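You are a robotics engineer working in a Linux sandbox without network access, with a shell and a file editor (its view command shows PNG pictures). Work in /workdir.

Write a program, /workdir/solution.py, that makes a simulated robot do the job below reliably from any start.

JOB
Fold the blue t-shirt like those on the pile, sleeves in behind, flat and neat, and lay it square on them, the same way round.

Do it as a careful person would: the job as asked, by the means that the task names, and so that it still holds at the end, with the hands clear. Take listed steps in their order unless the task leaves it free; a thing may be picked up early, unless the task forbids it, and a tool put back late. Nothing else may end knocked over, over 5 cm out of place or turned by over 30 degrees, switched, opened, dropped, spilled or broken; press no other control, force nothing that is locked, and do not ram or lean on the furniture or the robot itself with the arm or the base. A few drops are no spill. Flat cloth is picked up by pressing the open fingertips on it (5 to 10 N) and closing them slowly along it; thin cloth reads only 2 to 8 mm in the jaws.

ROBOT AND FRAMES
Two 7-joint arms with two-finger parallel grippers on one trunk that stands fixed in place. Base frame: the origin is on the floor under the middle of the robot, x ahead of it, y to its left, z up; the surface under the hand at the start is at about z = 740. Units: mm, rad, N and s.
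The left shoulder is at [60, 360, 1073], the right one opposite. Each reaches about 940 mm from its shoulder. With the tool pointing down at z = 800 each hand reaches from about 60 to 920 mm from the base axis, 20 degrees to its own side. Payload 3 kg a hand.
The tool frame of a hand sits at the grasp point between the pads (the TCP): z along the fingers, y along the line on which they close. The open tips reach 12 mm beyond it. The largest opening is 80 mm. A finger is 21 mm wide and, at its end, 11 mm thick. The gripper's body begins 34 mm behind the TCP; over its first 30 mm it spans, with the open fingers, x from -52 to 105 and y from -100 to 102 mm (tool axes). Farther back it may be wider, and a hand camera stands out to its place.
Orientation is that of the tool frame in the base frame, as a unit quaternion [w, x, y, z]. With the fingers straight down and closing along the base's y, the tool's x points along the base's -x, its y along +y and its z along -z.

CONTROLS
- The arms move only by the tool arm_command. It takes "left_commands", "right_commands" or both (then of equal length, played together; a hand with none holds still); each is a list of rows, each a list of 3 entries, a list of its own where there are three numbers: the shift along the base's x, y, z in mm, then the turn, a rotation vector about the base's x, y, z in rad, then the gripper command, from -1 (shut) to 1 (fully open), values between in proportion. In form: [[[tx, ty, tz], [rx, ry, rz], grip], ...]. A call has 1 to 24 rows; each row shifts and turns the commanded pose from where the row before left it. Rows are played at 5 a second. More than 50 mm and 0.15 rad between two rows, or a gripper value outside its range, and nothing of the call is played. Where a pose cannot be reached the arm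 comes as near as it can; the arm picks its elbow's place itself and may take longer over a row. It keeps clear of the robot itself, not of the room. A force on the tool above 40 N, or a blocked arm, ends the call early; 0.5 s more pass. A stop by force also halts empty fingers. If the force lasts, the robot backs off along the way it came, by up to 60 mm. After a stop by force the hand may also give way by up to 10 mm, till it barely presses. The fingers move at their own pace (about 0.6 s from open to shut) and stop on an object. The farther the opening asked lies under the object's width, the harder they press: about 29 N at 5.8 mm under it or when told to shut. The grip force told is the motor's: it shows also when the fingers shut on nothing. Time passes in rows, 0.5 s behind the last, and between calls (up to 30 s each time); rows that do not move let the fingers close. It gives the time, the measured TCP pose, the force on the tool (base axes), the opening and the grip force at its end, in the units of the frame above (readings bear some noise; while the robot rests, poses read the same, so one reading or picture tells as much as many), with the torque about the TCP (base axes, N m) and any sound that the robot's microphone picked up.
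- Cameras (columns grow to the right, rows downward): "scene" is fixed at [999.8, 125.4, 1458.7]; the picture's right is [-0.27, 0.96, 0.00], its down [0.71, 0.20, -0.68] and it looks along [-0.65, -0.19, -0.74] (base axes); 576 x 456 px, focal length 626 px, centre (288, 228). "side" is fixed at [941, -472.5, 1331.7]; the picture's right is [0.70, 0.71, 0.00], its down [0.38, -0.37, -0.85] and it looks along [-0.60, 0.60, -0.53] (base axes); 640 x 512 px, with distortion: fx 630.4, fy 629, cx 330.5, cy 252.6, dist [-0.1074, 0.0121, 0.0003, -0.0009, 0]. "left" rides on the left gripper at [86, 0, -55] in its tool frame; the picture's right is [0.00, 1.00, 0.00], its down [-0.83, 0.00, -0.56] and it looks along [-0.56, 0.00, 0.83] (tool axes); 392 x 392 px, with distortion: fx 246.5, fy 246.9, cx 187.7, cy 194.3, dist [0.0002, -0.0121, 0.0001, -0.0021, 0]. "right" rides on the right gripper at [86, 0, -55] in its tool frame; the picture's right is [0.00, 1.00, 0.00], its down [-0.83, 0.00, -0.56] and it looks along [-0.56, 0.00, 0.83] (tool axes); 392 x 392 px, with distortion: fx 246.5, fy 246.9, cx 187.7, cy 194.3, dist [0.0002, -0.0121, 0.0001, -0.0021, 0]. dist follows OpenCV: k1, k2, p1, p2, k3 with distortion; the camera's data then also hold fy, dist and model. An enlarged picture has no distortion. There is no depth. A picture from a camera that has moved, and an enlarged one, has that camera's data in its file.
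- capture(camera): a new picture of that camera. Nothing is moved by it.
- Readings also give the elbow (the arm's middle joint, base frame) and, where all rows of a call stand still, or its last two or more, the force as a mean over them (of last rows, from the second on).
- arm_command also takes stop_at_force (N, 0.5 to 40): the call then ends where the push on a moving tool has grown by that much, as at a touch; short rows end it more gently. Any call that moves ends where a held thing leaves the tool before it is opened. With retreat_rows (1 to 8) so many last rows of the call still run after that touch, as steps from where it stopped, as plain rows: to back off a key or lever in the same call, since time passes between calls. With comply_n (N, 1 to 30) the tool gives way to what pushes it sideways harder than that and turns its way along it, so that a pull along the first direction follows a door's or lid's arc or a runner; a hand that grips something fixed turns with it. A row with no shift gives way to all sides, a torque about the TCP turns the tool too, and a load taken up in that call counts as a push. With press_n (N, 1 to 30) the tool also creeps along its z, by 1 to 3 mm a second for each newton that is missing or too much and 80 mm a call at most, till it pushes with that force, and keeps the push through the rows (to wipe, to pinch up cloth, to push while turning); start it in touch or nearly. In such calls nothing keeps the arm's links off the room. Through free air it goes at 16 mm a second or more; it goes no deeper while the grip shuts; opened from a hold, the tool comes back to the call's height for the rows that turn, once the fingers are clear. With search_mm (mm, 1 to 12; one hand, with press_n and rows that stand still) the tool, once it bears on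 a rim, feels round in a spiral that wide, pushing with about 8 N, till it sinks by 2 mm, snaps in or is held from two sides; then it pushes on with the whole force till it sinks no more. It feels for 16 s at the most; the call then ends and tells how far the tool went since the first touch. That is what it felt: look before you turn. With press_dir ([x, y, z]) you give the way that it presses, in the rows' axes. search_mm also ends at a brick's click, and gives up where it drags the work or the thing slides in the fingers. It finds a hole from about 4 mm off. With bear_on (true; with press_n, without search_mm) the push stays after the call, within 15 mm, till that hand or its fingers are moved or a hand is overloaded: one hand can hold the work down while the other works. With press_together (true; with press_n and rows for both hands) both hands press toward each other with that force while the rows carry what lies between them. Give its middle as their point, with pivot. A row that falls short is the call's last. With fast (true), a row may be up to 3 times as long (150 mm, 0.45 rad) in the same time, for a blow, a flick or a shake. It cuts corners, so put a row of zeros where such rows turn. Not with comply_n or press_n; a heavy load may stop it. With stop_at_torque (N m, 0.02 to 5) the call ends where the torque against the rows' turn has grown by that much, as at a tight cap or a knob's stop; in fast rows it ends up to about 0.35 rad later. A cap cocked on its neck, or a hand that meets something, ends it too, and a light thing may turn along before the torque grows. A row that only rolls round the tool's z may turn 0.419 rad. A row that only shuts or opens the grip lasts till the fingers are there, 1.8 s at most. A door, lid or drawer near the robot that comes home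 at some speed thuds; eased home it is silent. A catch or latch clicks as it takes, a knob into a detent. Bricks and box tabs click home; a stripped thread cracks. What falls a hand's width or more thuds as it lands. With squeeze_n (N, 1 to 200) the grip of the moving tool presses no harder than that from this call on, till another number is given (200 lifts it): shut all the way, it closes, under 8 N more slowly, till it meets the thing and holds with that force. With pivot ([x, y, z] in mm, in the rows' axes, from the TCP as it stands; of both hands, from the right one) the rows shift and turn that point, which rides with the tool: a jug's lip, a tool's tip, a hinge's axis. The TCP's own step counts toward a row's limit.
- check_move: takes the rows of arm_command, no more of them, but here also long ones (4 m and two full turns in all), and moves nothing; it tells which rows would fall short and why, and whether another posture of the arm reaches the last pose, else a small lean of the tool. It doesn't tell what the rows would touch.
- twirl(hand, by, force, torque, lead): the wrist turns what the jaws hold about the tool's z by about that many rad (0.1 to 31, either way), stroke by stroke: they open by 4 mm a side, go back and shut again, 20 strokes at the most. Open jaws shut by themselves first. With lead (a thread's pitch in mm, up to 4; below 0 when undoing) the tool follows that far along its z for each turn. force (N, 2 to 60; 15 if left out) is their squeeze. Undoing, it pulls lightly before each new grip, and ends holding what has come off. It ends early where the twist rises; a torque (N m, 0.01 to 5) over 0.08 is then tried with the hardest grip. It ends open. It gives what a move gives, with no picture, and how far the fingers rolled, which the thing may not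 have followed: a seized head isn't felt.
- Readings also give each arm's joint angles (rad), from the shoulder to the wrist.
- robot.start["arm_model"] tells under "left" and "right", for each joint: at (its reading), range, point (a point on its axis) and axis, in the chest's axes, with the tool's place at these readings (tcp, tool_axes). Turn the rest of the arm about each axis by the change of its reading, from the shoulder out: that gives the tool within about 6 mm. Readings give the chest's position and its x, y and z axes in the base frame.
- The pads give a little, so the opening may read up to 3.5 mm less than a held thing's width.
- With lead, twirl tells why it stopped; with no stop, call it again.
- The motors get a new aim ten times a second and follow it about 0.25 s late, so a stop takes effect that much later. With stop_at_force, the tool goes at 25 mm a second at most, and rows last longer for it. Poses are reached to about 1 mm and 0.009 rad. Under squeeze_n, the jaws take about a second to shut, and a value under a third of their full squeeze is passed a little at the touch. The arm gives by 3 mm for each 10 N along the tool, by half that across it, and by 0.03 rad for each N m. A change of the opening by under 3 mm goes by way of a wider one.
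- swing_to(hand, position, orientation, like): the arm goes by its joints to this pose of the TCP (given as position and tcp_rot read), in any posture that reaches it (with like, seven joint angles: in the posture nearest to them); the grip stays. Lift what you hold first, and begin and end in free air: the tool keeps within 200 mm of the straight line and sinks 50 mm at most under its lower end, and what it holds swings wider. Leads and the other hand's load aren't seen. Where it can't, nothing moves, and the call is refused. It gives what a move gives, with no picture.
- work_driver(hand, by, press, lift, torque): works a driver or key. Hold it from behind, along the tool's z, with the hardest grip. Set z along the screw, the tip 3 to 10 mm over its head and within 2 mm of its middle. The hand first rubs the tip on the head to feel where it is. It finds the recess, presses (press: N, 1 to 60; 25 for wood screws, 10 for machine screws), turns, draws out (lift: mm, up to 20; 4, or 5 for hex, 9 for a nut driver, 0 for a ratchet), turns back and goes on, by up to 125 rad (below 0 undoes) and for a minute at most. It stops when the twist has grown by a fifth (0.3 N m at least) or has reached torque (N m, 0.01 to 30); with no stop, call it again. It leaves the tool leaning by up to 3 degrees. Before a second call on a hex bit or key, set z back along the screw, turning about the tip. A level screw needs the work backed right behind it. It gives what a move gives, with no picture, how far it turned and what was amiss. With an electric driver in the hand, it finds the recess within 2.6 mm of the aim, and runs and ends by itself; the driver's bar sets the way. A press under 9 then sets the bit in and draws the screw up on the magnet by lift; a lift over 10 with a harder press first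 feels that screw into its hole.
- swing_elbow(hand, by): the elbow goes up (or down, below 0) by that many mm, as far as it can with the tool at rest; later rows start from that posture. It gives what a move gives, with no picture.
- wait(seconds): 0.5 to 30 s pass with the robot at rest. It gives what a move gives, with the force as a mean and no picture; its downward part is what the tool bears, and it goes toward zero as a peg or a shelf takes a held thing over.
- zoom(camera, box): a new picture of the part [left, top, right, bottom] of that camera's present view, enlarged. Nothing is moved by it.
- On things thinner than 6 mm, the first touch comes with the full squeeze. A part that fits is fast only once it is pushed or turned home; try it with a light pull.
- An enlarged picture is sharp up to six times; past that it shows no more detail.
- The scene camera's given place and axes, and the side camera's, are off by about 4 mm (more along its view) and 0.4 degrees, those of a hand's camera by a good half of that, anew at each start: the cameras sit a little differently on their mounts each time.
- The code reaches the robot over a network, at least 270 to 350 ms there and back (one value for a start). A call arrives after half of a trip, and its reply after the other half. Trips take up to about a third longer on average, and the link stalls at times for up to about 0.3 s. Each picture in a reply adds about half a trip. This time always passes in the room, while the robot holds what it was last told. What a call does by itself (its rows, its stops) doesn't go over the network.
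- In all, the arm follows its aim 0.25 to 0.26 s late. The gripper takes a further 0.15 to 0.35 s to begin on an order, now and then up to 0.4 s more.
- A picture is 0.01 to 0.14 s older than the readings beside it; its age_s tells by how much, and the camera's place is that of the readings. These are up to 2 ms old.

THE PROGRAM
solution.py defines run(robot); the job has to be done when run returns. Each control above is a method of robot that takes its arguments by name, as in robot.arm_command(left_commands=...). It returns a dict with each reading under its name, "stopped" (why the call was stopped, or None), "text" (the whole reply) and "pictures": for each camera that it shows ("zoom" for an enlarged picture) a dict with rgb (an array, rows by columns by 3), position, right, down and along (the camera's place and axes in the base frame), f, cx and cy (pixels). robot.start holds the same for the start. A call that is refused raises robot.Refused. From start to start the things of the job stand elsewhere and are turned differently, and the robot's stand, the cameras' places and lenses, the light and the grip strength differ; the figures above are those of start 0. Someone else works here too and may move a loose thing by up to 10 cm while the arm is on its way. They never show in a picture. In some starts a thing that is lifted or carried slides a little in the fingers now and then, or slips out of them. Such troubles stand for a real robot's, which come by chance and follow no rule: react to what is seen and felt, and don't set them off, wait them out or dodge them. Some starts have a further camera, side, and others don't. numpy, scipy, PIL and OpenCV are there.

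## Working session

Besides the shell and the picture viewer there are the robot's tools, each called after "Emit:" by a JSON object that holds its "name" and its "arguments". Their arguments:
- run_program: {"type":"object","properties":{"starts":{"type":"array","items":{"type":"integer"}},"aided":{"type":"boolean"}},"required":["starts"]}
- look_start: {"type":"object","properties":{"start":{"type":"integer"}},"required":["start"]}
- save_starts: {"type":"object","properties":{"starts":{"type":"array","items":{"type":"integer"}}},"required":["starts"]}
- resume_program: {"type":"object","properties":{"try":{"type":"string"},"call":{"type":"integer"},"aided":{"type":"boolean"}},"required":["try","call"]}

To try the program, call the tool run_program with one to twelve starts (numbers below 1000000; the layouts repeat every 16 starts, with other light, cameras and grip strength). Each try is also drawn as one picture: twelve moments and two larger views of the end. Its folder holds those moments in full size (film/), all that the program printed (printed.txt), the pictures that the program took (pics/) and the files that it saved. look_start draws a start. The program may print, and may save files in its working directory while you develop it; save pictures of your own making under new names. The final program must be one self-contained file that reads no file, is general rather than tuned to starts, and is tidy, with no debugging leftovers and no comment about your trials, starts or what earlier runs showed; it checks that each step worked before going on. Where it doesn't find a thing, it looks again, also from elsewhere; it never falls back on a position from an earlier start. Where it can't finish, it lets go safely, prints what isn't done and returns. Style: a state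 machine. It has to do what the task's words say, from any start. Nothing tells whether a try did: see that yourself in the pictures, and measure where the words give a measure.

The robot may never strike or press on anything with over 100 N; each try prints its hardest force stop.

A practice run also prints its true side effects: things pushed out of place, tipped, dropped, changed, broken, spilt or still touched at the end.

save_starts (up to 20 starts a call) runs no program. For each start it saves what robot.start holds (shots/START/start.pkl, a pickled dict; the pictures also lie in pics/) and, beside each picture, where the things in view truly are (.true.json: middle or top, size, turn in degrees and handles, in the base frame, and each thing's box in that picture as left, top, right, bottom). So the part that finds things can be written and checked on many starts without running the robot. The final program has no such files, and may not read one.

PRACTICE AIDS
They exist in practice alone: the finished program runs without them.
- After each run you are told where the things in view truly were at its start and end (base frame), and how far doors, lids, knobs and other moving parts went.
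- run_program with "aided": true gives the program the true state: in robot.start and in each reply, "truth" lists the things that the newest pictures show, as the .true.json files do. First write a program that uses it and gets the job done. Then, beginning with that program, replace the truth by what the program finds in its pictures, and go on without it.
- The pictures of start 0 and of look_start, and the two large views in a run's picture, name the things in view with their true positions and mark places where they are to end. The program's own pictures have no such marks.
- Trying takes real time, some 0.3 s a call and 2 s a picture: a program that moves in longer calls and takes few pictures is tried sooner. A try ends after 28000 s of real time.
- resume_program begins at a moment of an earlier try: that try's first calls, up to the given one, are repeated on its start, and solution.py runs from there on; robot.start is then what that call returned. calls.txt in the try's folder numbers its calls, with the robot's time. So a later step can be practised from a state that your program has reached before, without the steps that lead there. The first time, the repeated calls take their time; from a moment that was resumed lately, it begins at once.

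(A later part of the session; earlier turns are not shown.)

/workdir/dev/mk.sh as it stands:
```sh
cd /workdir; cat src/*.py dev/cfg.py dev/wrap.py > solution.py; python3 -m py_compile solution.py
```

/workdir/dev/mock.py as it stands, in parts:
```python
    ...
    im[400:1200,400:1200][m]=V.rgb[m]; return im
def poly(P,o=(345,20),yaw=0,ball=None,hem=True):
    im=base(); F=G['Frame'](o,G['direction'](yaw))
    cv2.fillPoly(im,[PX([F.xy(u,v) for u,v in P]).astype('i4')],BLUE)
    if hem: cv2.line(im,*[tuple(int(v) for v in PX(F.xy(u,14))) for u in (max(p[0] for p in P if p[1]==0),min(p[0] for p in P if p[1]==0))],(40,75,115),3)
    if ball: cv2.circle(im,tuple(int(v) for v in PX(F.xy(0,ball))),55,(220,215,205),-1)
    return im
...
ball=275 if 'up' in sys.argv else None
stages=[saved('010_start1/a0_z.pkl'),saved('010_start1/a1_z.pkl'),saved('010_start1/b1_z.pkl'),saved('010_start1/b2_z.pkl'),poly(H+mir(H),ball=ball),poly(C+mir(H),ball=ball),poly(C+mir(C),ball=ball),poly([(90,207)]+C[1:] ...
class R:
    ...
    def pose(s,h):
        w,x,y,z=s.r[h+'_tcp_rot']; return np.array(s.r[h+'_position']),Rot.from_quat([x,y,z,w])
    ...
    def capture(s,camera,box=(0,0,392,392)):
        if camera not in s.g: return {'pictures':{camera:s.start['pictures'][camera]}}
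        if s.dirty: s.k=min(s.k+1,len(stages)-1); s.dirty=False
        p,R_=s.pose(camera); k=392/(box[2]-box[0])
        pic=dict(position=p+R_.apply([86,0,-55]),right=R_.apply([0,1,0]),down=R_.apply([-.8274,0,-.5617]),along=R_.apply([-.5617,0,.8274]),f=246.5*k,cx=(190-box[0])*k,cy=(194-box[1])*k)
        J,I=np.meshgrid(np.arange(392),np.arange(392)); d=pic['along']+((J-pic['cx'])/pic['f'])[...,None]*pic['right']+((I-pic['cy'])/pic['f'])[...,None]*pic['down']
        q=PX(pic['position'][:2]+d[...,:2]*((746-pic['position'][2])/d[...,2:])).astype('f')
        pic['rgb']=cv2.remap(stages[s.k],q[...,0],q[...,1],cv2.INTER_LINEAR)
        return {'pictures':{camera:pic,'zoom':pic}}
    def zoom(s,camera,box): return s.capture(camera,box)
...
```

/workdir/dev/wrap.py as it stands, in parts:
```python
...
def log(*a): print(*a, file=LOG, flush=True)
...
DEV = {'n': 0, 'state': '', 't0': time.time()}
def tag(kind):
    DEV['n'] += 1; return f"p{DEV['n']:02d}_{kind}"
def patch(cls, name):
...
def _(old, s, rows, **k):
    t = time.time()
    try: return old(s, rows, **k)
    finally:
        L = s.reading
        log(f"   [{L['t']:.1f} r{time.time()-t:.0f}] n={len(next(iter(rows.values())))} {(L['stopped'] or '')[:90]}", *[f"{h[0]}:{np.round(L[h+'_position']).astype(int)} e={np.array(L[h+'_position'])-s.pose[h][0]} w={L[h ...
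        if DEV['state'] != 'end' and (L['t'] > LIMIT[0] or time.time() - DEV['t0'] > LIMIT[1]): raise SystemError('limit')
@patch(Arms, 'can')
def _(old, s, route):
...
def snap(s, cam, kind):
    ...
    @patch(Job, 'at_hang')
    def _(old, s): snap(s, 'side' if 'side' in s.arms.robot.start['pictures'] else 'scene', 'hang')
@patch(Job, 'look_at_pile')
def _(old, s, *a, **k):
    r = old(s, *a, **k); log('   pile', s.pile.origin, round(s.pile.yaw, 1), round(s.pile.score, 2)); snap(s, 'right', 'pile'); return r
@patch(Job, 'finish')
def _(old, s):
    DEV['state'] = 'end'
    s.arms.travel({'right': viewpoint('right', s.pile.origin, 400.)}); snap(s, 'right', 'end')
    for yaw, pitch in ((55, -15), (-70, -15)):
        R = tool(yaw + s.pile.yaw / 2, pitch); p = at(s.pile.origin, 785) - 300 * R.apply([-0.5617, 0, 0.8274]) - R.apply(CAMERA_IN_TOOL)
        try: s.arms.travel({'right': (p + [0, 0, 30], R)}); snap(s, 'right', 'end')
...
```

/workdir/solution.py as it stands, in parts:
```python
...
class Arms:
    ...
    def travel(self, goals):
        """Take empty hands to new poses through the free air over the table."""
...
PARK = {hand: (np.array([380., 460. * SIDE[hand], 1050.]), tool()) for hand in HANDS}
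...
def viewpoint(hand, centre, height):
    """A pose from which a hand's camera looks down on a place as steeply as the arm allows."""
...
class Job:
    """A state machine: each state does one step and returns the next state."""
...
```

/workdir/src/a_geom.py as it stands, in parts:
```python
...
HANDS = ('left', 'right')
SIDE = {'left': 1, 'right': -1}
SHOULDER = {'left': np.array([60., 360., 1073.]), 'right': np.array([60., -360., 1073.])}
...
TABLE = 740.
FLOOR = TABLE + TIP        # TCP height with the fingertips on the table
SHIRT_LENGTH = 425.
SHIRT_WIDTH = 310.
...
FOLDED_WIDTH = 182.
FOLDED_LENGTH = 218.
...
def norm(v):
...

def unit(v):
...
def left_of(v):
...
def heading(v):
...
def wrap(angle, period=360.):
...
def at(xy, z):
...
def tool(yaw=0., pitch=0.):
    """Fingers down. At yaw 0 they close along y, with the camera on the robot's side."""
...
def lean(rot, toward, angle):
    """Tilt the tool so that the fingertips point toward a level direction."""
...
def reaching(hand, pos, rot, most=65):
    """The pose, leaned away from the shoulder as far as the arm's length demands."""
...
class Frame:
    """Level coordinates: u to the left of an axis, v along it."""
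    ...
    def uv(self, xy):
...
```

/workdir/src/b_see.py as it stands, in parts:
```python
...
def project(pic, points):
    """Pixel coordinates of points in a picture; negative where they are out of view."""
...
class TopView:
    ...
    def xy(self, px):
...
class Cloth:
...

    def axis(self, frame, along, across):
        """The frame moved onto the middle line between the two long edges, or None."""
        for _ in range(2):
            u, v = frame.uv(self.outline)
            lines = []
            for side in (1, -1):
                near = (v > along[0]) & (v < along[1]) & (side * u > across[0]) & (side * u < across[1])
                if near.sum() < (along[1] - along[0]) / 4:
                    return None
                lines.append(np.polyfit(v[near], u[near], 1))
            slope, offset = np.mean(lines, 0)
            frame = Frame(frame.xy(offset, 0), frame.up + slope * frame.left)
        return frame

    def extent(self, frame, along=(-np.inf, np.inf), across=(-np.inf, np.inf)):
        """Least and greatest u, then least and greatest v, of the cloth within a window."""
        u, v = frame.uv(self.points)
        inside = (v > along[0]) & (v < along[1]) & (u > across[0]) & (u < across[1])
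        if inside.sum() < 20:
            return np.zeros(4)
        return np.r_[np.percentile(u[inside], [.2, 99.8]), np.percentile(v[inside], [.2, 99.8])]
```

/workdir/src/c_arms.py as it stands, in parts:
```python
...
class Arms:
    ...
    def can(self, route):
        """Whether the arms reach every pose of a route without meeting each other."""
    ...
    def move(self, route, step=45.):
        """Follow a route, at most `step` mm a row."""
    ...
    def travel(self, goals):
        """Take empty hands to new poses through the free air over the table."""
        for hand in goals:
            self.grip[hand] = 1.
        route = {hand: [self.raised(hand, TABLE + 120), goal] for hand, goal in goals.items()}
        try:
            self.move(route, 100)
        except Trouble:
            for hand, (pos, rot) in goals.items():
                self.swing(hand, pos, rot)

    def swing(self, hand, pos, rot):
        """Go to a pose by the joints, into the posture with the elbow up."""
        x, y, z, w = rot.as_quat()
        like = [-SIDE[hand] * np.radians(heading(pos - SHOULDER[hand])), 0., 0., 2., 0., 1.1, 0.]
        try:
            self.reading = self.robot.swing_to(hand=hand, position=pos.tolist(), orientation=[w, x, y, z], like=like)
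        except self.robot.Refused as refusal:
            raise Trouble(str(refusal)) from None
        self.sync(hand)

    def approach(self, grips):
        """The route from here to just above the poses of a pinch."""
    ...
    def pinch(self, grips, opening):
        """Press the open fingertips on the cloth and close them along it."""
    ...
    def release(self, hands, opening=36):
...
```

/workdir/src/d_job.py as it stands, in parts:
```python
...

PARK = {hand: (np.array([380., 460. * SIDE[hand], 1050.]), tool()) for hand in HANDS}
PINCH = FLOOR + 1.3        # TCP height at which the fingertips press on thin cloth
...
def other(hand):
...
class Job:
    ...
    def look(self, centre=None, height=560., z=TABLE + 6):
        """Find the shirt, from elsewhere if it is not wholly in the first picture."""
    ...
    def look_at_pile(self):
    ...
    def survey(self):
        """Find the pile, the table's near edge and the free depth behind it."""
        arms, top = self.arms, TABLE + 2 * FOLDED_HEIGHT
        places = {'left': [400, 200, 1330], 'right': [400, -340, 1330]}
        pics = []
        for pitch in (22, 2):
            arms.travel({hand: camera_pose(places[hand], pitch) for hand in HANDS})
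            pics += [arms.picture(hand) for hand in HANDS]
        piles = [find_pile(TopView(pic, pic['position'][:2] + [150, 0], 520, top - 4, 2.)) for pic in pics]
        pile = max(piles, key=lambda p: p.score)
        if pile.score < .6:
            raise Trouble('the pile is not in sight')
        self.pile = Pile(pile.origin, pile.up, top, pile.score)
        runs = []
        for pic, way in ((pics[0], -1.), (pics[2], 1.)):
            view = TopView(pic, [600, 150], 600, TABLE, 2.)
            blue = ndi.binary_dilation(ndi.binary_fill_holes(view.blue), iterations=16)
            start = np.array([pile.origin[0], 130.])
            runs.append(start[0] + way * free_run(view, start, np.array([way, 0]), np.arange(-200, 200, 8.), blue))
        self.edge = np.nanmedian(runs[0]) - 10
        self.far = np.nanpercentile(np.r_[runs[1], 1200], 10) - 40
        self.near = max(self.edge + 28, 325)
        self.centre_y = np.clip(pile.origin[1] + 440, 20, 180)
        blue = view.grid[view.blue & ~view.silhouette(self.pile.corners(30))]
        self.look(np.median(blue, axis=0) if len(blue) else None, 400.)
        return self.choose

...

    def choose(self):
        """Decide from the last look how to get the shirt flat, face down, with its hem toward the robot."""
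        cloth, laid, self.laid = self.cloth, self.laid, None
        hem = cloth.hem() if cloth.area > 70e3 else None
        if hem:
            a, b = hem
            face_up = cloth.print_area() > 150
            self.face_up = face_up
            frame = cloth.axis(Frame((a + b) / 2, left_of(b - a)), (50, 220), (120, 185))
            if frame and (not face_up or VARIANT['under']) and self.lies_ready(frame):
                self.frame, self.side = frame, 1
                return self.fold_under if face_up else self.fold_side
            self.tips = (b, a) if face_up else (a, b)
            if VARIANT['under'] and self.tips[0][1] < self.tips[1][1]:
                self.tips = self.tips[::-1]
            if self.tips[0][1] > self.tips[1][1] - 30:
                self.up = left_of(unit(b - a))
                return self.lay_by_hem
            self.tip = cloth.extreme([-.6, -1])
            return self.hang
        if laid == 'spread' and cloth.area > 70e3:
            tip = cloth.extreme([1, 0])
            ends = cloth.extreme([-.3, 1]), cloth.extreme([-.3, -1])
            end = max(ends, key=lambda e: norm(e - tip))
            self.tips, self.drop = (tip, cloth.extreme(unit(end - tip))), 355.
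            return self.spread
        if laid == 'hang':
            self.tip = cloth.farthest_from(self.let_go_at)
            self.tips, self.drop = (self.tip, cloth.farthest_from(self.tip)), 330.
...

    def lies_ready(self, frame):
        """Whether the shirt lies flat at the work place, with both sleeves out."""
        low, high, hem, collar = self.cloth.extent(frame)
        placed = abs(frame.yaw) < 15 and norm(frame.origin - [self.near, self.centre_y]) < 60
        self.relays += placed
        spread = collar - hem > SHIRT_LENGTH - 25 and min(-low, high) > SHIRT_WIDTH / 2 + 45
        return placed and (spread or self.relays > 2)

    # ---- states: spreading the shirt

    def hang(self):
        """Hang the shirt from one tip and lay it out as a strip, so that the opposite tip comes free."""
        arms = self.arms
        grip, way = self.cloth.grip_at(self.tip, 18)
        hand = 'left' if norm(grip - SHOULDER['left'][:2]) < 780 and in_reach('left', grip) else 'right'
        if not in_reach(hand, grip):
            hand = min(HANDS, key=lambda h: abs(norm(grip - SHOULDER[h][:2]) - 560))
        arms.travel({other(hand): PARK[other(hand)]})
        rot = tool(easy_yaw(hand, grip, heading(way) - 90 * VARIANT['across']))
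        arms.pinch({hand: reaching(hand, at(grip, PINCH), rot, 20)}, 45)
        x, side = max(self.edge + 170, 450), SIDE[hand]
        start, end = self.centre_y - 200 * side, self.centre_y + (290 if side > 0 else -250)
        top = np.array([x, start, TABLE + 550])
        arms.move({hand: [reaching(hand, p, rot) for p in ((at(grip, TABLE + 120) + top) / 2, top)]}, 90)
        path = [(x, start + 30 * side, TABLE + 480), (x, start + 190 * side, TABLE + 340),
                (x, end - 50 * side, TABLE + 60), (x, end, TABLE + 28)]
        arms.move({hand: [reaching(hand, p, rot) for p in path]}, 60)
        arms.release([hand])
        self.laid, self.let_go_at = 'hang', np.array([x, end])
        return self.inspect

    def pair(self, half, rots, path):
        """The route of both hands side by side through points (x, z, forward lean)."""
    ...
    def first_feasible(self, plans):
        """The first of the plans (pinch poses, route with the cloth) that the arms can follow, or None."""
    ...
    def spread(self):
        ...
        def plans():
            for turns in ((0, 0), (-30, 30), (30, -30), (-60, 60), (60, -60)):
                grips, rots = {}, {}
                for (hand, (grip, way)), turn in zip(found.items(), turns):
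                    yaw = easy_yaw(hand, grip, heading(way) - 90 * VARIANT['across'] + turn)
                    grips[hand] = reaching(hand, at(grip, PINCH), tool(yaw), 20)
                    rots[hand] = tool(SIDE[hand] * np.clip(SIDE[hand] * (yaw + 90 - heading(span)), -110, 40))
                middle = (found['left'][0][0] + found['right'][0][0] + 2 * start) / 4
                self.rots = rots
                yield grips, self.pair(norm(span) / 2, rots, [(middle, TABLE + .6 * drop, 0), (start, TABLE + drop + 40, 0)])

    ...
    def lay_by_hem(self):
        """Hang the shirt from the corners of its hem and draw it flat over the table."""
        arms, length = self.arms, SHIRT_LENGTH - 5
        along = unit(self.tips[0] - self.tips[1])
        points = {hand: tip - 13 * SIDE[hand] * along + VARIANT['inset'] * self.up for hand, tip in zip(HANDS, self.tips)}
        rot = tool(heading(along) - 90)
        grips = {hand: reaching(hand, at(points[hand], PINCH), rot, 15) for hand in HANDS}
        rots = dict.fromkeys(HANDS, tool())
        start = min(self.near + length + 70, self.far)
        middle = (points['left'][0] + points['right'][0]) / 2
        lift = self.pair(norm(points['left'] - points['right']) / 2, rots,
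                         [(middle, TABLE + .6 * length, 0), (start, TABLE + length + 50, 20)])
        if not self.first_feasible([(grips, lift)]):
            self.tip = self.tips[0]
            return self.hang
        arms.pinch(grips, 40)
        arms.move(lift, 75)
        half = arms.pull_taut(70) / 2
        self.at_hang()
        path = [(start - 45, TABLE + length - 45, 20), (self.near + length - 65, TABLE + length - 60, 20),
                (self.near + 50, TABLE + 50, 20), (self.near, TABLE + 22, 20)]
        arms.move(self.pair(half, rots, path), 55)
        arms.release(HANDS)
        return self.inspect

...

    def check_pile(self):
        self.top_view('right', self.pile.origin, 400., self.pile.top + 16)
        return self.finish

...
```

View /workdir/pics/m.jpg

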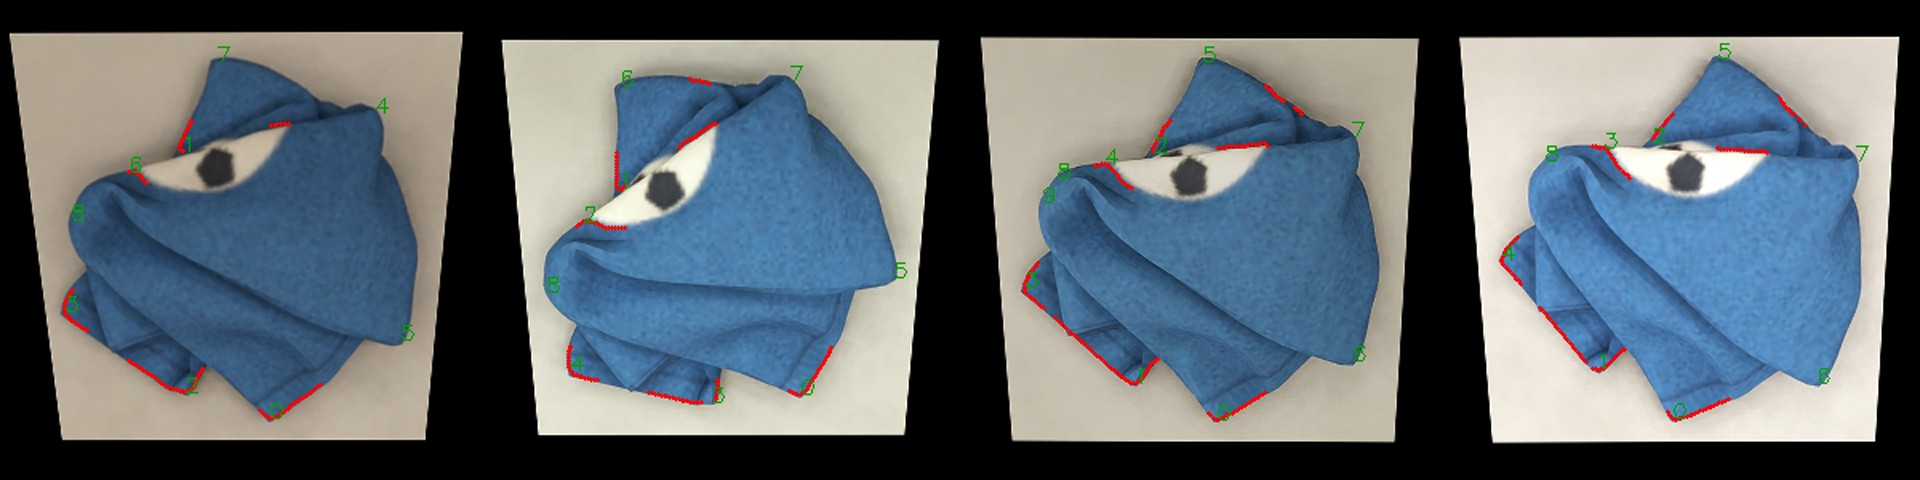

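```bash
cd /workdir && cp -r src dev/src014 && python3 - <<'E'
s=open('src/b_see.py').read()
a=s.index("    def axis(self, frame"); b=s.index("    def extent(self")
s=s[:a]+'''    def axis(self, frame, along, edges, slack=30):
        """The frame moved so that the long edges come to lie at the given values of u, or None."""
        for _ in range(2):
            u, v = frame.uv(self.outline)
            lines = []
            for edge in edges:
                near = (v > along[0]) & (v < along[1]) & (np.abs(u - edge) < slack)
                if near.sum() < (along[1] - along[0]) / 4:
                    return None
                lines.append(np.polyfit(v[near], u[near] - edge, 1))
            slope, offset = np.mean(lines, 0)
            frame = Frame(frame.xy(offset, 0), frame.up + slope * frame.left)
        return frame

'''+s[b:]
open('src/b_see.py','w').write(s)

s=open('src/c_arms.py').read()
s=s.replace('''            self.move(route, 100)
        except Trouble:
            for hand, (pos, rot) in goals.items():
                self.swing(hand, pos, rot)
''','''            self.move(route, 100)
            astray = [hand for hand in goals if abs(self.reading[hand + '_joint angles'][2]) > .8]
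        except Trouble:
            astray = goals
        for hand in astray:
            self.swing(hand, *goals[hand])
''')
s=s.replace('''        like = [-SIDE[hand] * np.radians(heading(pos - SHOULDER[hand])), 0., 0., 2., 0., 1.1, 0.]
''','''        bearing, yaw = heading(pos - SHOULDER[hand]), heading(rot.apply([0, 1, 0])) - 90
        roll = wrap(SIDE[hand] * (yaw - bearing) + 45) - 45
        like = [-SIDE[hand] * np.radians(bearing), .2, 0., 2., 0., 1.1, np.radians(roll)]
''')
open('src/c_arms.py','w').write(s)

s=open('src/d_job.py').read()
s=s.replace("np.array([380., 460. * SIDE[hand], 1050.])","np.array([520., 520. * SIDE[hand], 1030.])")
s=s.replace("self.near = max(self.edge + 28, 325)","self.near = max(self.edge + 40, 360)")
s=s.replace("np.clip(pile.origin[1] + 440, 20, 180)","np.clip(pile.origin[1] + 390, 0, 180)")
a=s.index("    def choose(self):"); b=s.index("        if laid == 'spread' and")
s=s[:a]+'''    def choose(self):
        """Decide from the last look how to get the shirt flat, face up, with its hem toward the robot."""
        cloth, laid, self.laid = self.cloth, self.laid, None
        if laid == 'hem' and cloth.area > 110e3:
            frame = cloth.axis(Frame([self.near, self.centre_y], [1, 0]), (60, 200), (SHIRT_WIDTH / 2, -SHIRT_WIDTH / 2))
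            if frame:
                _, _, hem, collar = cloth.extent(frame)
                self.frame = Frame(frame.xy(0, collar - SHIRT_LENGTH), frame.up)
                if collar - hem < SHIRT_LENGTH - 12 and len(VARIANT['sweeps']):
                    return self.unroll
                self.side = 1
                return self.fold_side
        hem = cloth.hem() if cloth.area > 70e3 else None
        if hem is not None:
            a, b = hem
            self.tips = (a, b) if a[1] > b[1] else (b, a)
            self.up = left_of(unit(b - a))
            return self.lay_by_hem
'''+s[b:]
a=s.index("    def lies_ready("); b=s.index("    # ---- states: spreading")
s=s[:a]+s[b:]
s=s.replace("heading(way) - 90 * VARIANT['across'] + turn","heading(way) + turn").replace("heading(way) - 90 * VARIANT['across']","heading(way)").replace("VARIANT['inset']","8")
a=s.index("        self.at_hang()\n        path = [(start - 45"); b=s.index("    def check_pile(self):")
s=s[:a]+'''        h = VARIANT['drop']
        path = [(start - 45, TABLE + length - 45, 20), (self.near + length - 65, TABLE + length - 60, 15),
                (self.near + 30 + h, TABLE + 30 + h, 5), (self.near - 10 + .45 * h, TABLE + h, 0)]
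        arms.move(self.pair(half, rots, path), 55)
        arms.release(HANDS)
        self.laid = 'hem'
        return self.inspect

    def unroll(self):
        """Stroke the turned-up hem flat with the open fingertips."""
        arms, frame = self.arms, self.frame
        _, _, bend, _ = self.cloth.extent(frame, across=(-120, 120))
        rot = tool(frame.yaw)
        stroke = VARIANT['sweeps'].pop(0)
        route = {hand: [(at(frame.xy(112 * SIDE[hand], bend + dv), FLOOR + dz), rot) for dv, dz in stroke] for hand in HANDS}
        for hand in HANDS:
            arms.grip[hand] = .25
        arms.move(arms.approach({hand: route[hand][0] for hand in HANDS}), 100)
        arms.move({hand: [(route[hand][0][0] + [0, 0, 10], rot)] + route[hand] for hand in HANDS}, 16)
        arms.release(HANDS, 50)
        self.laid = 'hem'
        return self.inspect

    def at_hang(self):
        pass

    # ---- states: folding

    def fold_side(self):
        """Lift the shirt along one crease and lay it down again on the side that hangs from it."""
        arms, cloth, frame, side = self.arms, self.cloth, self.frame, self.side
        far = 'left' if side > 0 else 'right'
        near = other(far)
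        w = side * VARIANT['w']
        _, _, hem, top = cloth.extent(frame, across=(w - 8, w + 8))
        points = {near: frame.xy(w, hem + 17), far: frame.xy(w, top - 20)}
        rot = tool(frame.yaw)
        length = norm(points[far] - points[near])

        def route(path):
            poses = {near: [], far: []}
            for a, b in path:
                short = length - np.sqrt(length ** 2 - norm(np.subtract(a, b)) ** 2)
                for hand, (du, dz), dv in ((near, a, 0), (far, b, -short)):
                    poses[hand].append(reaching(hand, at(points[hand] + side * du * frame.left + dv * frame.up, PINCH + dz), rot, 30))
            return poses

        grips = {h: reaching(h, at(p, PINCH), rot, 20) for h, p in points.items()}
        up, down = (route(list(zip(*VARIANT[key]))) for key in ('up', 'down'))
        arms.can({h: arms.approach(grips)[h] + [grips[h]] + up[h] + down[h] for h in HANDS})
        arms.pinch(grips, 40)
        arms.move(up, 48)
        self.at_hang()
        arms.move(down, 35)
        arms.release(HANDS)
        return self.check_side

    def check_side(self):
        cloth = self.look(z=TABLE + 8)
        if self.side > 0:
            frame = cloth.axis(self.frame, (60, 220), (-SHIRT_WIDTH / 2,), 45) or self.frame
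        else:
            frame = cloth.axis(self.frame, (40, 370), (FOLDED_WIDTH / 2, -FOLDED_WIDTH / 2), 45) or self.frame
        self.frame = Frame(frame.xy(0, cloth.extent(frame)[3] - SHIRT_LENGTH), frame.up)
        if self.side > 0:
            self.side = -1
            return self.fold_side
        self.folded = False
        return self.fold_half if VARIANT['half'] else self.place

    def fold_half(self):
        """Lift the shirt across its middle and lay the chest down on the lower half."""
        arms, frame = self.arms, self.frame
        crease = SHIRT_LENGTH - FOLDED_LENGTH + 4

        def plans():
            for half, tilt in ((62, 12), (62, 20), (70, 15)):
                grips, carry = {}, {}
                for hand in HANDS:
                    rot = lean(tool(frame.yaw - 90 * SIDE[hand]), -SIDE[hand] * frame.left, tilt)
                    poses = [(at(frame.xy(SIDE[hand] * half, crease + dv), PINCH + 2 + dz), rot)
                             for dv, dz in ((0, 0), (30, 110), (90, 225), (80, 190), (-85, 40), (-110, 18))]
                    grips[hand], carry[hand] = poses[0], poses[1:]
                yield grips, carry

        plan = self.first_feasible(plans())
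        if plan is None:
            return self.place
        arms.pinch(plan[0], 50)
        arms.move({h: r[:2] for h, r in plan[1].items()}, 48)
        self.at_hang()
        arms.move({h: r[2:] for h, r in plan[1].items()}, 40)
        arms.release(HANDS, 50)
        return self.check_half

    def check_half(self):
        self.look(self.frame.xy(0, 210), 420., TABLE + 16)
        self.folded = True
        return self.place

    def place(self):
        """Take the folded shirt by its crease and lay it on the pile, chest up."""
        arms, frame = self.arms, self.frame
        low, high, crease, collar = self.cloth.extent(frame)
        self.look_at_pile()
        pile = self.pile
        if self.folded:
            grip, opening, z, toward = frame.xy((low + high) / 2, crease + 16), 64, PINCH + 2, frame.up
        else:
            grip, opening, z, toward = frame.xy((low + high) / 2, collar - 214), VARIANT['opening'], PINCH + 1, .3 * frame.up
        yaw, end_yaw = frame.yaw + 90, pile.yaw + 90
        arms.pinch({'right': (at(grip, z), tool(yaw))}, opening)
        arms.move({'right': [reaching('right', at(grip + d * toward, TABLE + h), tool(yaw)) for d, h in ((25, 90), (100, 190), (160, 300))]})
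        self.at_hang()
        a, b = grip + 160 * toward, pile.xy(0, 115)
        arms.move({'right': [reaching('right', at(a + (b - a) * f, TABLE + 300), tool(yaw + (end_yaw - yaw) * f)) for f in (.25, .5, .75, 1)]}, 50)
        self.at_hang()
        arms.move({'right': [reaching('right', at(pile.xy(0, v), pile.top + h), tool(end_yaw)) for v, h in ((112, 212), (80, 180), (-80, 50), (-105, 26))]})
        arms.release(['right'], 64)
        return self.check_pile

'''+s[b:]
open('src/d_job.py','w').write(s)

s=open('dev/wrap.py').read()
s=s.replace("F={L[h+'_ft_force']}\"","F={L[h+'_ft_force']} q={np.array(L[h+'_joint angles'])}\"")
s=s.replace("@patch(Arms, 'can')","""@patch(Arms, 'swing')
def _(old, s, hand, pos, rot):
    try: return old(s, hand, pos, rot)
    finally: log('   SWING', hand, pos, s.reading['t'], np.array(s.reading[hand + '_joint angles']), s.reading.get('stopped'))
@patch(Arms, 'can')""")
s=s.replace("""    def _(old, s): snap(s, 'side' if 'side' in s.arms.robot.start['pictures'] else 'scene', 'hang')""",
"""    def _(old, s):
        mid = np.mean([s.arms.pose[h][0] for h in HANDS if s.arms.grip[h] < 0], 0); mid[2] = (mid[2] + TABLE) / 2
        for cam in ('side', 'scene'):
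            pic = s.arms.robot.start['pictures'].get(cam)
            if pic is None: continue
            c, r = project(pic, mid); H, W = pic['rgb'].shape[:2]; h = 170
            if cam == 'side' and not (60 < c < W - 60 and 60 < r < H - 60): continue
            c, r = np.clip(c, h, W - h), np.clip(r, h, H - h)
            im = s.arms.robot.zoom(camera=cam, box=[int(c - h), int(r - h), int(c + h), int(r + h)])['pictures']['zoom']['rgb']
            cv2.imwrite(tag('hang') + '.jpg', im[:, :, ::-1]); break""")
open('dev/wrap.py','w').write(s)
E
cat > dev/cfg.py <<'E'



STATES = 'survey inspect choose hang spread lay_by_hem unroll fold_side check_side fold_half check_half place check_pile'.split()
LIMIT = (340, 2700)
FLAT = [(62, 5), (20, 5), (-35, 5)]
RISE = [(62, 4), (28, 4), (8, 12), (-15, 14), (-40, 8)]
HIGH = [(62, 8), (20, 8), (-35, 8)]
LOW = [(62, 2.5), (20, 2.5), (-40, 2.5)]
EQ = dict(up=([(-45, 85), (-125, 170)],) * 2, down=([(-122, 130), (-80, 65), (-40, 35), (-6, 14)],) * 2)
CONE = dict(up=([(-30, 50), (-85, 95)], [(-45, 85), (-130, 165)]),
            down=([(-85, 75), (-65, 50), (-35, 30), (-4, 12)], [(-125, 130), (-80, 70), (-40, 36), (-4, 14)]))
VARIANT = dict(w=86, drop=22, half=True, opening=70, sweeps=[FLAT, RISE], **EQ)
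VARIANTS = {1: dict(CONE, sweeps=[RISE, LOW]), 3: dict(half=False, drop=70, sweeps=[HIGH, RISE]), 7: dict(CONE, half=False, drop=45, opening=50, sweeps=[LOW, RISE]), 0: dict()}
E
sh dev/mk.sh; sed -i "s#stages=\[saved('010_start1/a0_z.pkl'),saved('010_start1/a1_z.pkl'),saved('010_start1/b1_z.pkl'),saved('010_start1/b2_z.pkl'),#stages=[saved('010_start1/a0_z.pkl'),saved('010_start1/a1_z.pkl'),saved('010_start1/b1_z.pkl'),saved('010_start1/b2_z.pkl'),#; s#o=(345,20)#o=(355,0)#" dev/mock.py; python3 dev/mock.py up
```

```text
Traceback (most recent call last):
  File "/workdir/dev/mock.py", line 64, in <module>
    G['run'](R())
    ~~~~~~~~^^^^^
  File "solution.py", line 1010, in run
    try: job.run()
         ~~~~~~~^^
  File "solution.py", line 541, in run
    state = state()
  File "solution.py", line 923, in new
    def new(self, *a, **k): return f(old, self, *a, **k)
                                   ~^^^^^^^^^^^^^^^^^^^^
  File "solution.py", line 996, in _f
    return old(s, *a)
  File "solution.py", line 793, in fold_side
    self.at_hang()
    ~~~~~~~~~~~~^^
  File "solution.py", line 923, in new
    def new(self, *a, **k): return f(old, self, *a, **k)
                                   ~^^^^^^^^^^^^^^^^^^^^
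  File "solution.py", line 975, in _
    im = s.arms.robot.zoom(camera=cam, box=[int(c - h), int(r - h), int(c + h), int(r + h)])['pictures']['zoom']['rgb']
         ~~~~~~~~~~~~~~~~~~~~~~~~~~~~~~~~~~~~~~~~~~~~~~~~~~~~~~~~~~~~~~~~~~~~~~~~~~~~~~~~~~~~~~~~~~~~~~~^^^^^^^^
KeyError: 'zoom'
```

```bash
cd /workdir && sed -i "s#return {'pictures':{camera:s.start\['pictures'\]\[camera\]}}#return {'pictures':{camera:s.start['pictures'][camera],'zoom':s.start['pictures'][camera]}}#" dev/mock.py && python3 dev/mock.py up | head -60
cat > dev/k2.py <<'E'

def run(robot):
    cm = robot.check_move
    def check(**k):
        r = cm(**k); DEV['check'] = r['text']; return r
    robot.check_move = check
    job = Job(robot); arms = job.arms; DEV['state'] = 'end'
    class C:
        def extent(s, frame, along=None, across=None): return np.array([-155, 155, 0, 408 if across else 425.])
    job.cloth = C()
    class Stop(Exception): pass
    def stop(*a): raise Stop()
    arms.pinch = stop
    for near in (360, 405, 455):
        for yc in (0, 110):
            job.frame = Frame([near - 30, yc], [1, 0])
            for name, var in (('EQ', EQ), ('CONE', CONE)):
                VARIANT.update(var)
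                for job.side in (1, -1):
                    log('CASE', near, yc, name, job.side)
                    arms.travel({'left': viewpoint('left', np.array([near + 200, yc]), 560.), 'right': PARK['right']})
                    try: job.fold_side()
                    except Stop: pass
            log('CASE half', near, yc)
            try: job.fold_half()
            except Stop: pass
E
cat src/*.py dev/cfg.py dev/wrap.py dev/k2.py > solution.py
```

```text
SURVEY t=0
   p01_look area 30613.0 print 0.0 mid [637.8 -52.4] ext None
layout 1 {'w': 86, 'drop': 22, 'half': True, 'opening': 70, 'sweeps': [[(62, 4), (28, 4), (8, 12), (-15, 14), (-40, 8)], [(62, 2.5), (20, 2.5), (-40, 2.5)]], 'up': ([(-30
CHOOSE t=5 309.42852416052733 360 911.4285241605273 0.0 [ 521.4 -525.6] 8.011335111411107
HANG t=5
INSPECT t=19
   p02_look area 52123.0 print 0.0 mid [500.7  70.6] ext None
CHOOSE t=21
SPREAD t=21
INSPECT t=37
   p03_look area 96616.0 print 0.0 mid [445.   42.1] ext None
CHOOSE t=40
SPREAD t=40
INSPECT t=56
   p04_look area 104248.0 print 698.0 mid [473.5  35.5] ext None
CHOOSE t=58
LAY_BY_HEM t=58
INSPECT t=74
   p05_look area 140806.0 print 9419.0 mid [568.7   0.4] ext None
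CHOOSE t=76
FOLD_SIDE t=76
CHECK_SIDE t=88
   p07_look area 107110.0 print 9351.0 mid [566.3 -41. ] ext [-225.8   89.3    7.6  424.5]
FOLD_SIDE t=90
CHECK_SIDE t=102
   p09_look area 74342.0 print 9331.0 mid [562.6   0.5] ext [-88.4  93.7   8.1 425.9]
FOLD_HALF t=104
CHECK_HALF t=116
   p11_look area 35791.0 print 0.0 mid [663.8   0.8] ext [-86.5  87.5 213.5 422.5]
PLACE t=118
   pile [ 524.2 -535.8] 7.9 0.73
CHECK_PILE t=136
```

Emit:
{"name": "run_program", "arguments": {"starts": [3], "aided": true}}

```text
start 3: the program ran to its end; ended at 49 s after 54 calls; force stops 0; side effects: none; picture: runs/015_start3/film.png
truly, at the start (base frame, mm): blue t-shirt middle [477.0, -76.0, 762.0]; folded blue t-shirt middle [442.0, -407.0, 771.0], turned -95.0 degrees; folded blue t-shirt middle [452.0, -409.0, 750.0], turned -97.0 degrees
truly, at the end (base frame, mm): blue t-shirt middle [477.0, -76.0, 762.0]; folded blue t-shirt middle [442.0, -407.0, 771.0], turned -95.0 degrees; folded blue t-shirt middle [452.0, -409.0, 750.0], turned -97.0 degrees
```

```bash
cd /workdir && grep -v "^   \[" runs/015*/log.txt | sed 's/cannot {.*}/cannot/' | cut -c1-330; grep "^   \[" runs/015*/log.txt | head -8
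```

```text
CASE 360 0 EQ 1
FOLD_SIDE t=3
CASE 360 0 EQ -1
FOLD_SIDE t=5
CASE 360 0 CONE 1
FOLD_SIDE t=7
CASE 360 0 CONE -1
FOLD_SIDE t=8
CASE half 360 0
FOLD_HALF t=8
CASE 360 110 EQ 1
FOLD_SIDE t=11
CASE 360 110 EQ -1
FOLD_SIDE t=14
CASE 360 110 CONE 1
FOLD_SIDE t=16
CASE 360 110 CONE -1
FOLD_SIDE t=17
CASE half 360 110
FOLD_HALF t=17
CASE 405 0 EQ 1
FOLD_SIDE t=20
CASE 405 0 EQ -1
FOLD_SIDE t=21
CASE 405 0 CONE 1
FOLD_SIDE t=23
CASE 405 0 CONE -1
FOLD_SIDE t=25
CASE half 405 0
FOLD_HALF t=25
CASE 405 110 EQ 1
FOLD_SIDE t=27
CASE 405 110 EQ -1
FOLD_SIDE t=29
CASE 405 110 CONE 1
FOLD_SIDE t=31
CASE 405 110 CONE -1
FOLD_SIDE t=33
CASE half 405 110
FOLD_HALF t=33
CASE 455 0 EQ 1
FOLD_SIDE t=35
CASE 455 0 EQ -1
FOLD_SIDE t=37
   cannot left hand would fall short: row 1 (row 1: the arm would meet the other arm; short by 136.0 mm and 0.07 rad; another posture of the arm reaches the last pose)
CASE 455 0 CONE 1
FOLD_SIDE t=38
CASE 455 0 CONE -1
FOLD_SIDE t=40
   cannot left hand would fall short: row 1 (row 1: the arm would meet the other arm; short by 136.0 mm and 0.07 rad; another posture of the arm reaches the last pose)
CASE half 455 0
FOLD_HALF t=40
CASE 455 110 EQ 1
FOLD_SIDE t=42
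CASE 455 110 EQ -1
FOLD_SIDE t=44
   cannot right hand would fall short: row 5, 6 (row 5: the arm is stretched; short by 26.0 mm and 0.0 rad; another posture of the arm reaches the last pose)
CASE 455 110 CONE 1
FOLD_SIDE t=46
CASE 455 110 CONE -1
FOLD_SIDE t=48
   cannot right hand would fall short: row 5, 6 (row 5: the arm is stretched; short by 11.0 mm and 0.0 rad; another posture of the arm reaches the last pose)
CASE half 455 110
FOLD_HALF t=48
   [2.6 r2] n=5  l:[ 548    0 1224] e=[-0.  -0.4  0.1] w=79.9 F=[0.3, -0.8, 0.6] q=[0.4 0.4 0.3 1.2 0.1 1.9 0.7] r:[ 521 -518 1032] e=[1.3 1.5 1.5] w=79.9 F=[-1.0, -0.2, -0.5] q=[-0.1 -0.1 -0.2  2.3 -0.   0.9 -0.3]
   [5.0 r1] n=2  l:[ 548    0 1223] e=[ 0.1 -0.1 -0. ] w=79.9 F=[0.6, 0.5, 0.2] q=[0.4 0.4 0.3 1.2 0.1 1.9 0.7] r:[ 521 -519 1031] e=[1.4 0.7 0.8] w=79.9 F=[-0.1, -0.4, 0.1] q=[-0.1 -0.1 -0.2  2.3 -0.   0.9 -0.3]
   [6.6 r2] n=2  l:[ 548    0 1223] e=[ 0.1 -0.2 -0. ] w=79.9 F=[0.6, -0.9, 0.1] q=[0.4 0.4 0.3 1.2 0.1 1.9 0.7] r:[ 522 -520 1031] e=[ 1.5 -0.2  0.7] w=79.9 F=[-0.4, 0.8, -1.3] q=[-0.1 -0.1 -0.2  2.3 -0.   0.9 -0.3]
   [8.3 r1] n=2  l:[ 548    0 1223] e=[ 0.1 -0.2 -0. ] w=79.9 F=[0.3, 0.6, 0.5] q=[0.4 0.4 0.3 1.2 0.1 1.9 0.7] r:[ 522 -520 1031] e=[ 1.5 -0.2  0.7] w=79.9 F=[0.1, -0.3, 0.1] q=[-0.1 -0.1 -0.2  2.3 -0.   0.9 -0.3]
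   [11.3 r2] n=3  l:[ 588  109 1220] e=[-0.5 -1.4  0.6] w=79.9 F=[0.3, 0.5, -0.4] q=[0.2 0.4 0.2 1.2 0.1 1.9 0.5] r:[ 521 -520 1031] e=[1.3 0.3 1.2] w=79.9 F=[0.6, 0.9, 0.6] q=[-0.1 -0.1 -0.2  2.3 -0.   0.9 -0.3]
   [13.8 r1] n=2  l:[ 588  110 1219] e=[-0.3 -0.3  0.3] w=79.9 F=[-0.3, -0.3, -0.8] q=[0.2 0.3 0.2 1.2 0.1 1.9 0.5] r:[ 521 -520 1031] e=[1.4 0.2 1.1] w=79.9 F=[-0.6, 0.1, -0.8] q=[-0.1 -0.1 -0.2  2.3 -0.   0.9 -0.3]
   [15.5 r1] n=2  l:[ 588  110 1219] e=[-0.3 -0.2  0.4] w=79.9 F=[0.9, -0.5, 1.0] q=[0.2 0.3 0.2 1.2 0.1 1.9 0.5] r:[ 521 -520 1031] e=[1.4 0.2 1.2] w=79.9 F=[-0.3, 0.0, -0.9] q=[-0.1 -0.1 -0.2  2.3 -0.   0.9 -0.3]
   [17.1 r1] n=2  l:[ 588  110 1219] e=[-0.3 -0.2  0.4] w=79.9 F=[-0.4, -0.1, 0.8] q=[0.2 0.3 0.2 1.2 0.1 1.9 0.5] r:[ 521 -520 1031] e=[1.4 0.3 1.2] w=79.9 F=[0.4, 1.0, -0.1] q=[-0.1 -0.1 -0.2  2.3 -0.   0.9 -0.3]
```

```bash
cd /workdir && python3 - <<'E'
s=open('src/d_job.py').read()
s=s.replace('''        arms.can({h: arms.approach(grips)''','''        arms.travel({far: PARK[far], near: arms.approach(grips)[near][0]})
        arms.can({h: arms.approach(grips)''')
open('src/d_job.py','w').write(s)
E
sh dev/mk.sh; python3 dev/mock.py up | tail -3
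```

```text
   pile [ 524.2 -535.8] 7.9 0.73
CHECK_PILE t=140
```

Emit:
{"name": "run_program", "arguments": {"starts": [1,3,7,0], "aided": true}}

```text
start 1: the program ran to its end; ended at 341 s after 159 calls; force stops 0; side effects: none; picture: runs/016_start1/film.png
truly, at the start (base frame, mm): blue t-shirt middle [641.0, -51.0, 762.0]; folded blue t-shirt middle [528.0, -537.0, 771.0], turned -82.0 degrees; folded blue t-shirt middle [539.0, -526.0, 750.0], turned -84.0 degrees
truly, at the end (base frame, mm): blue t-shirt middle [484.0, -533.0, 797.0]; folded blue t-shirt middle [528.0, -537.0, 771.0], turned -82.0 degrees; folded blue t-shirt middle [539.0, -526.0, 750.0], turned -84.0 degrees

start 3: the program ran to its end; ended at 234 s after 107 calls; force stops 0; side effects: none; picture: runs/016_start3/film.png
truly, at the start (base frame, mm): blue t-shirt middle [477.0, -76.0, 762.0]; folded blue t-shirt middle [442.0, -407.0, 771.0], turned -95.0 degrees; folded blue t-shirt middle [452.0, -409.0, 750.0], turned -97.0 degrees
truly, at the end (base frame, mm): blue t-shirt middle [434.0, -400.0, 799.0]; folded blue t-shirt middle [442.0, -407.0, 771.0], turned -95.0 degrees; folded blue t-shirt middle [452.0, -409.0, 750.0], turned -97.0 degrees

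start 7: the program ran to its end; ended at 333 s after 163 calls; force stops 0; side effects: none; picture: runs/016_start7/film.png
truly, at the start (base frame, mm): blue t-shirt middle [519.0, 36.0, 762.0]; folded blue t-shirt middle [420.0, -481.0, 771.0], turned -99.0 degrees; folded blue t-shirt middle [430.0, -485.0, 750.0], turned -102.0 degrees; grey returns bin middle [940.0, 320.0, 787.0], turned -2.0 degrees
truly, at the end (base frame, mm): blue t-shirt middle [414.0, -481.0, 799.0]; folded blue t-shirt middle [420.0, -481.0, 771.0], turned -99.0 degrees; folded blue t-shirt middle [430.0, -485.0, 750.0], turned -102.0 degrees

start 0: the program ran to its end; ended at 341 s after 159 calls; force stops 0; side effects: returned tee is still touched; picture: runs/016_start0/film.png
truly, at the start (base frame, mm): blue t-shirt middle [639.0, -4.0, 762.0]; folded blue t-shirt middle [638.0, -418.0, 771.0], turned -99.0 degrees; folded blue t-shirt middle [647.0, -421.0, 750.0], turned -101.0 degrees
truly, at the end (base frame, mm): blue t-shirt middle [953.0, 5.0, 995.0]
```

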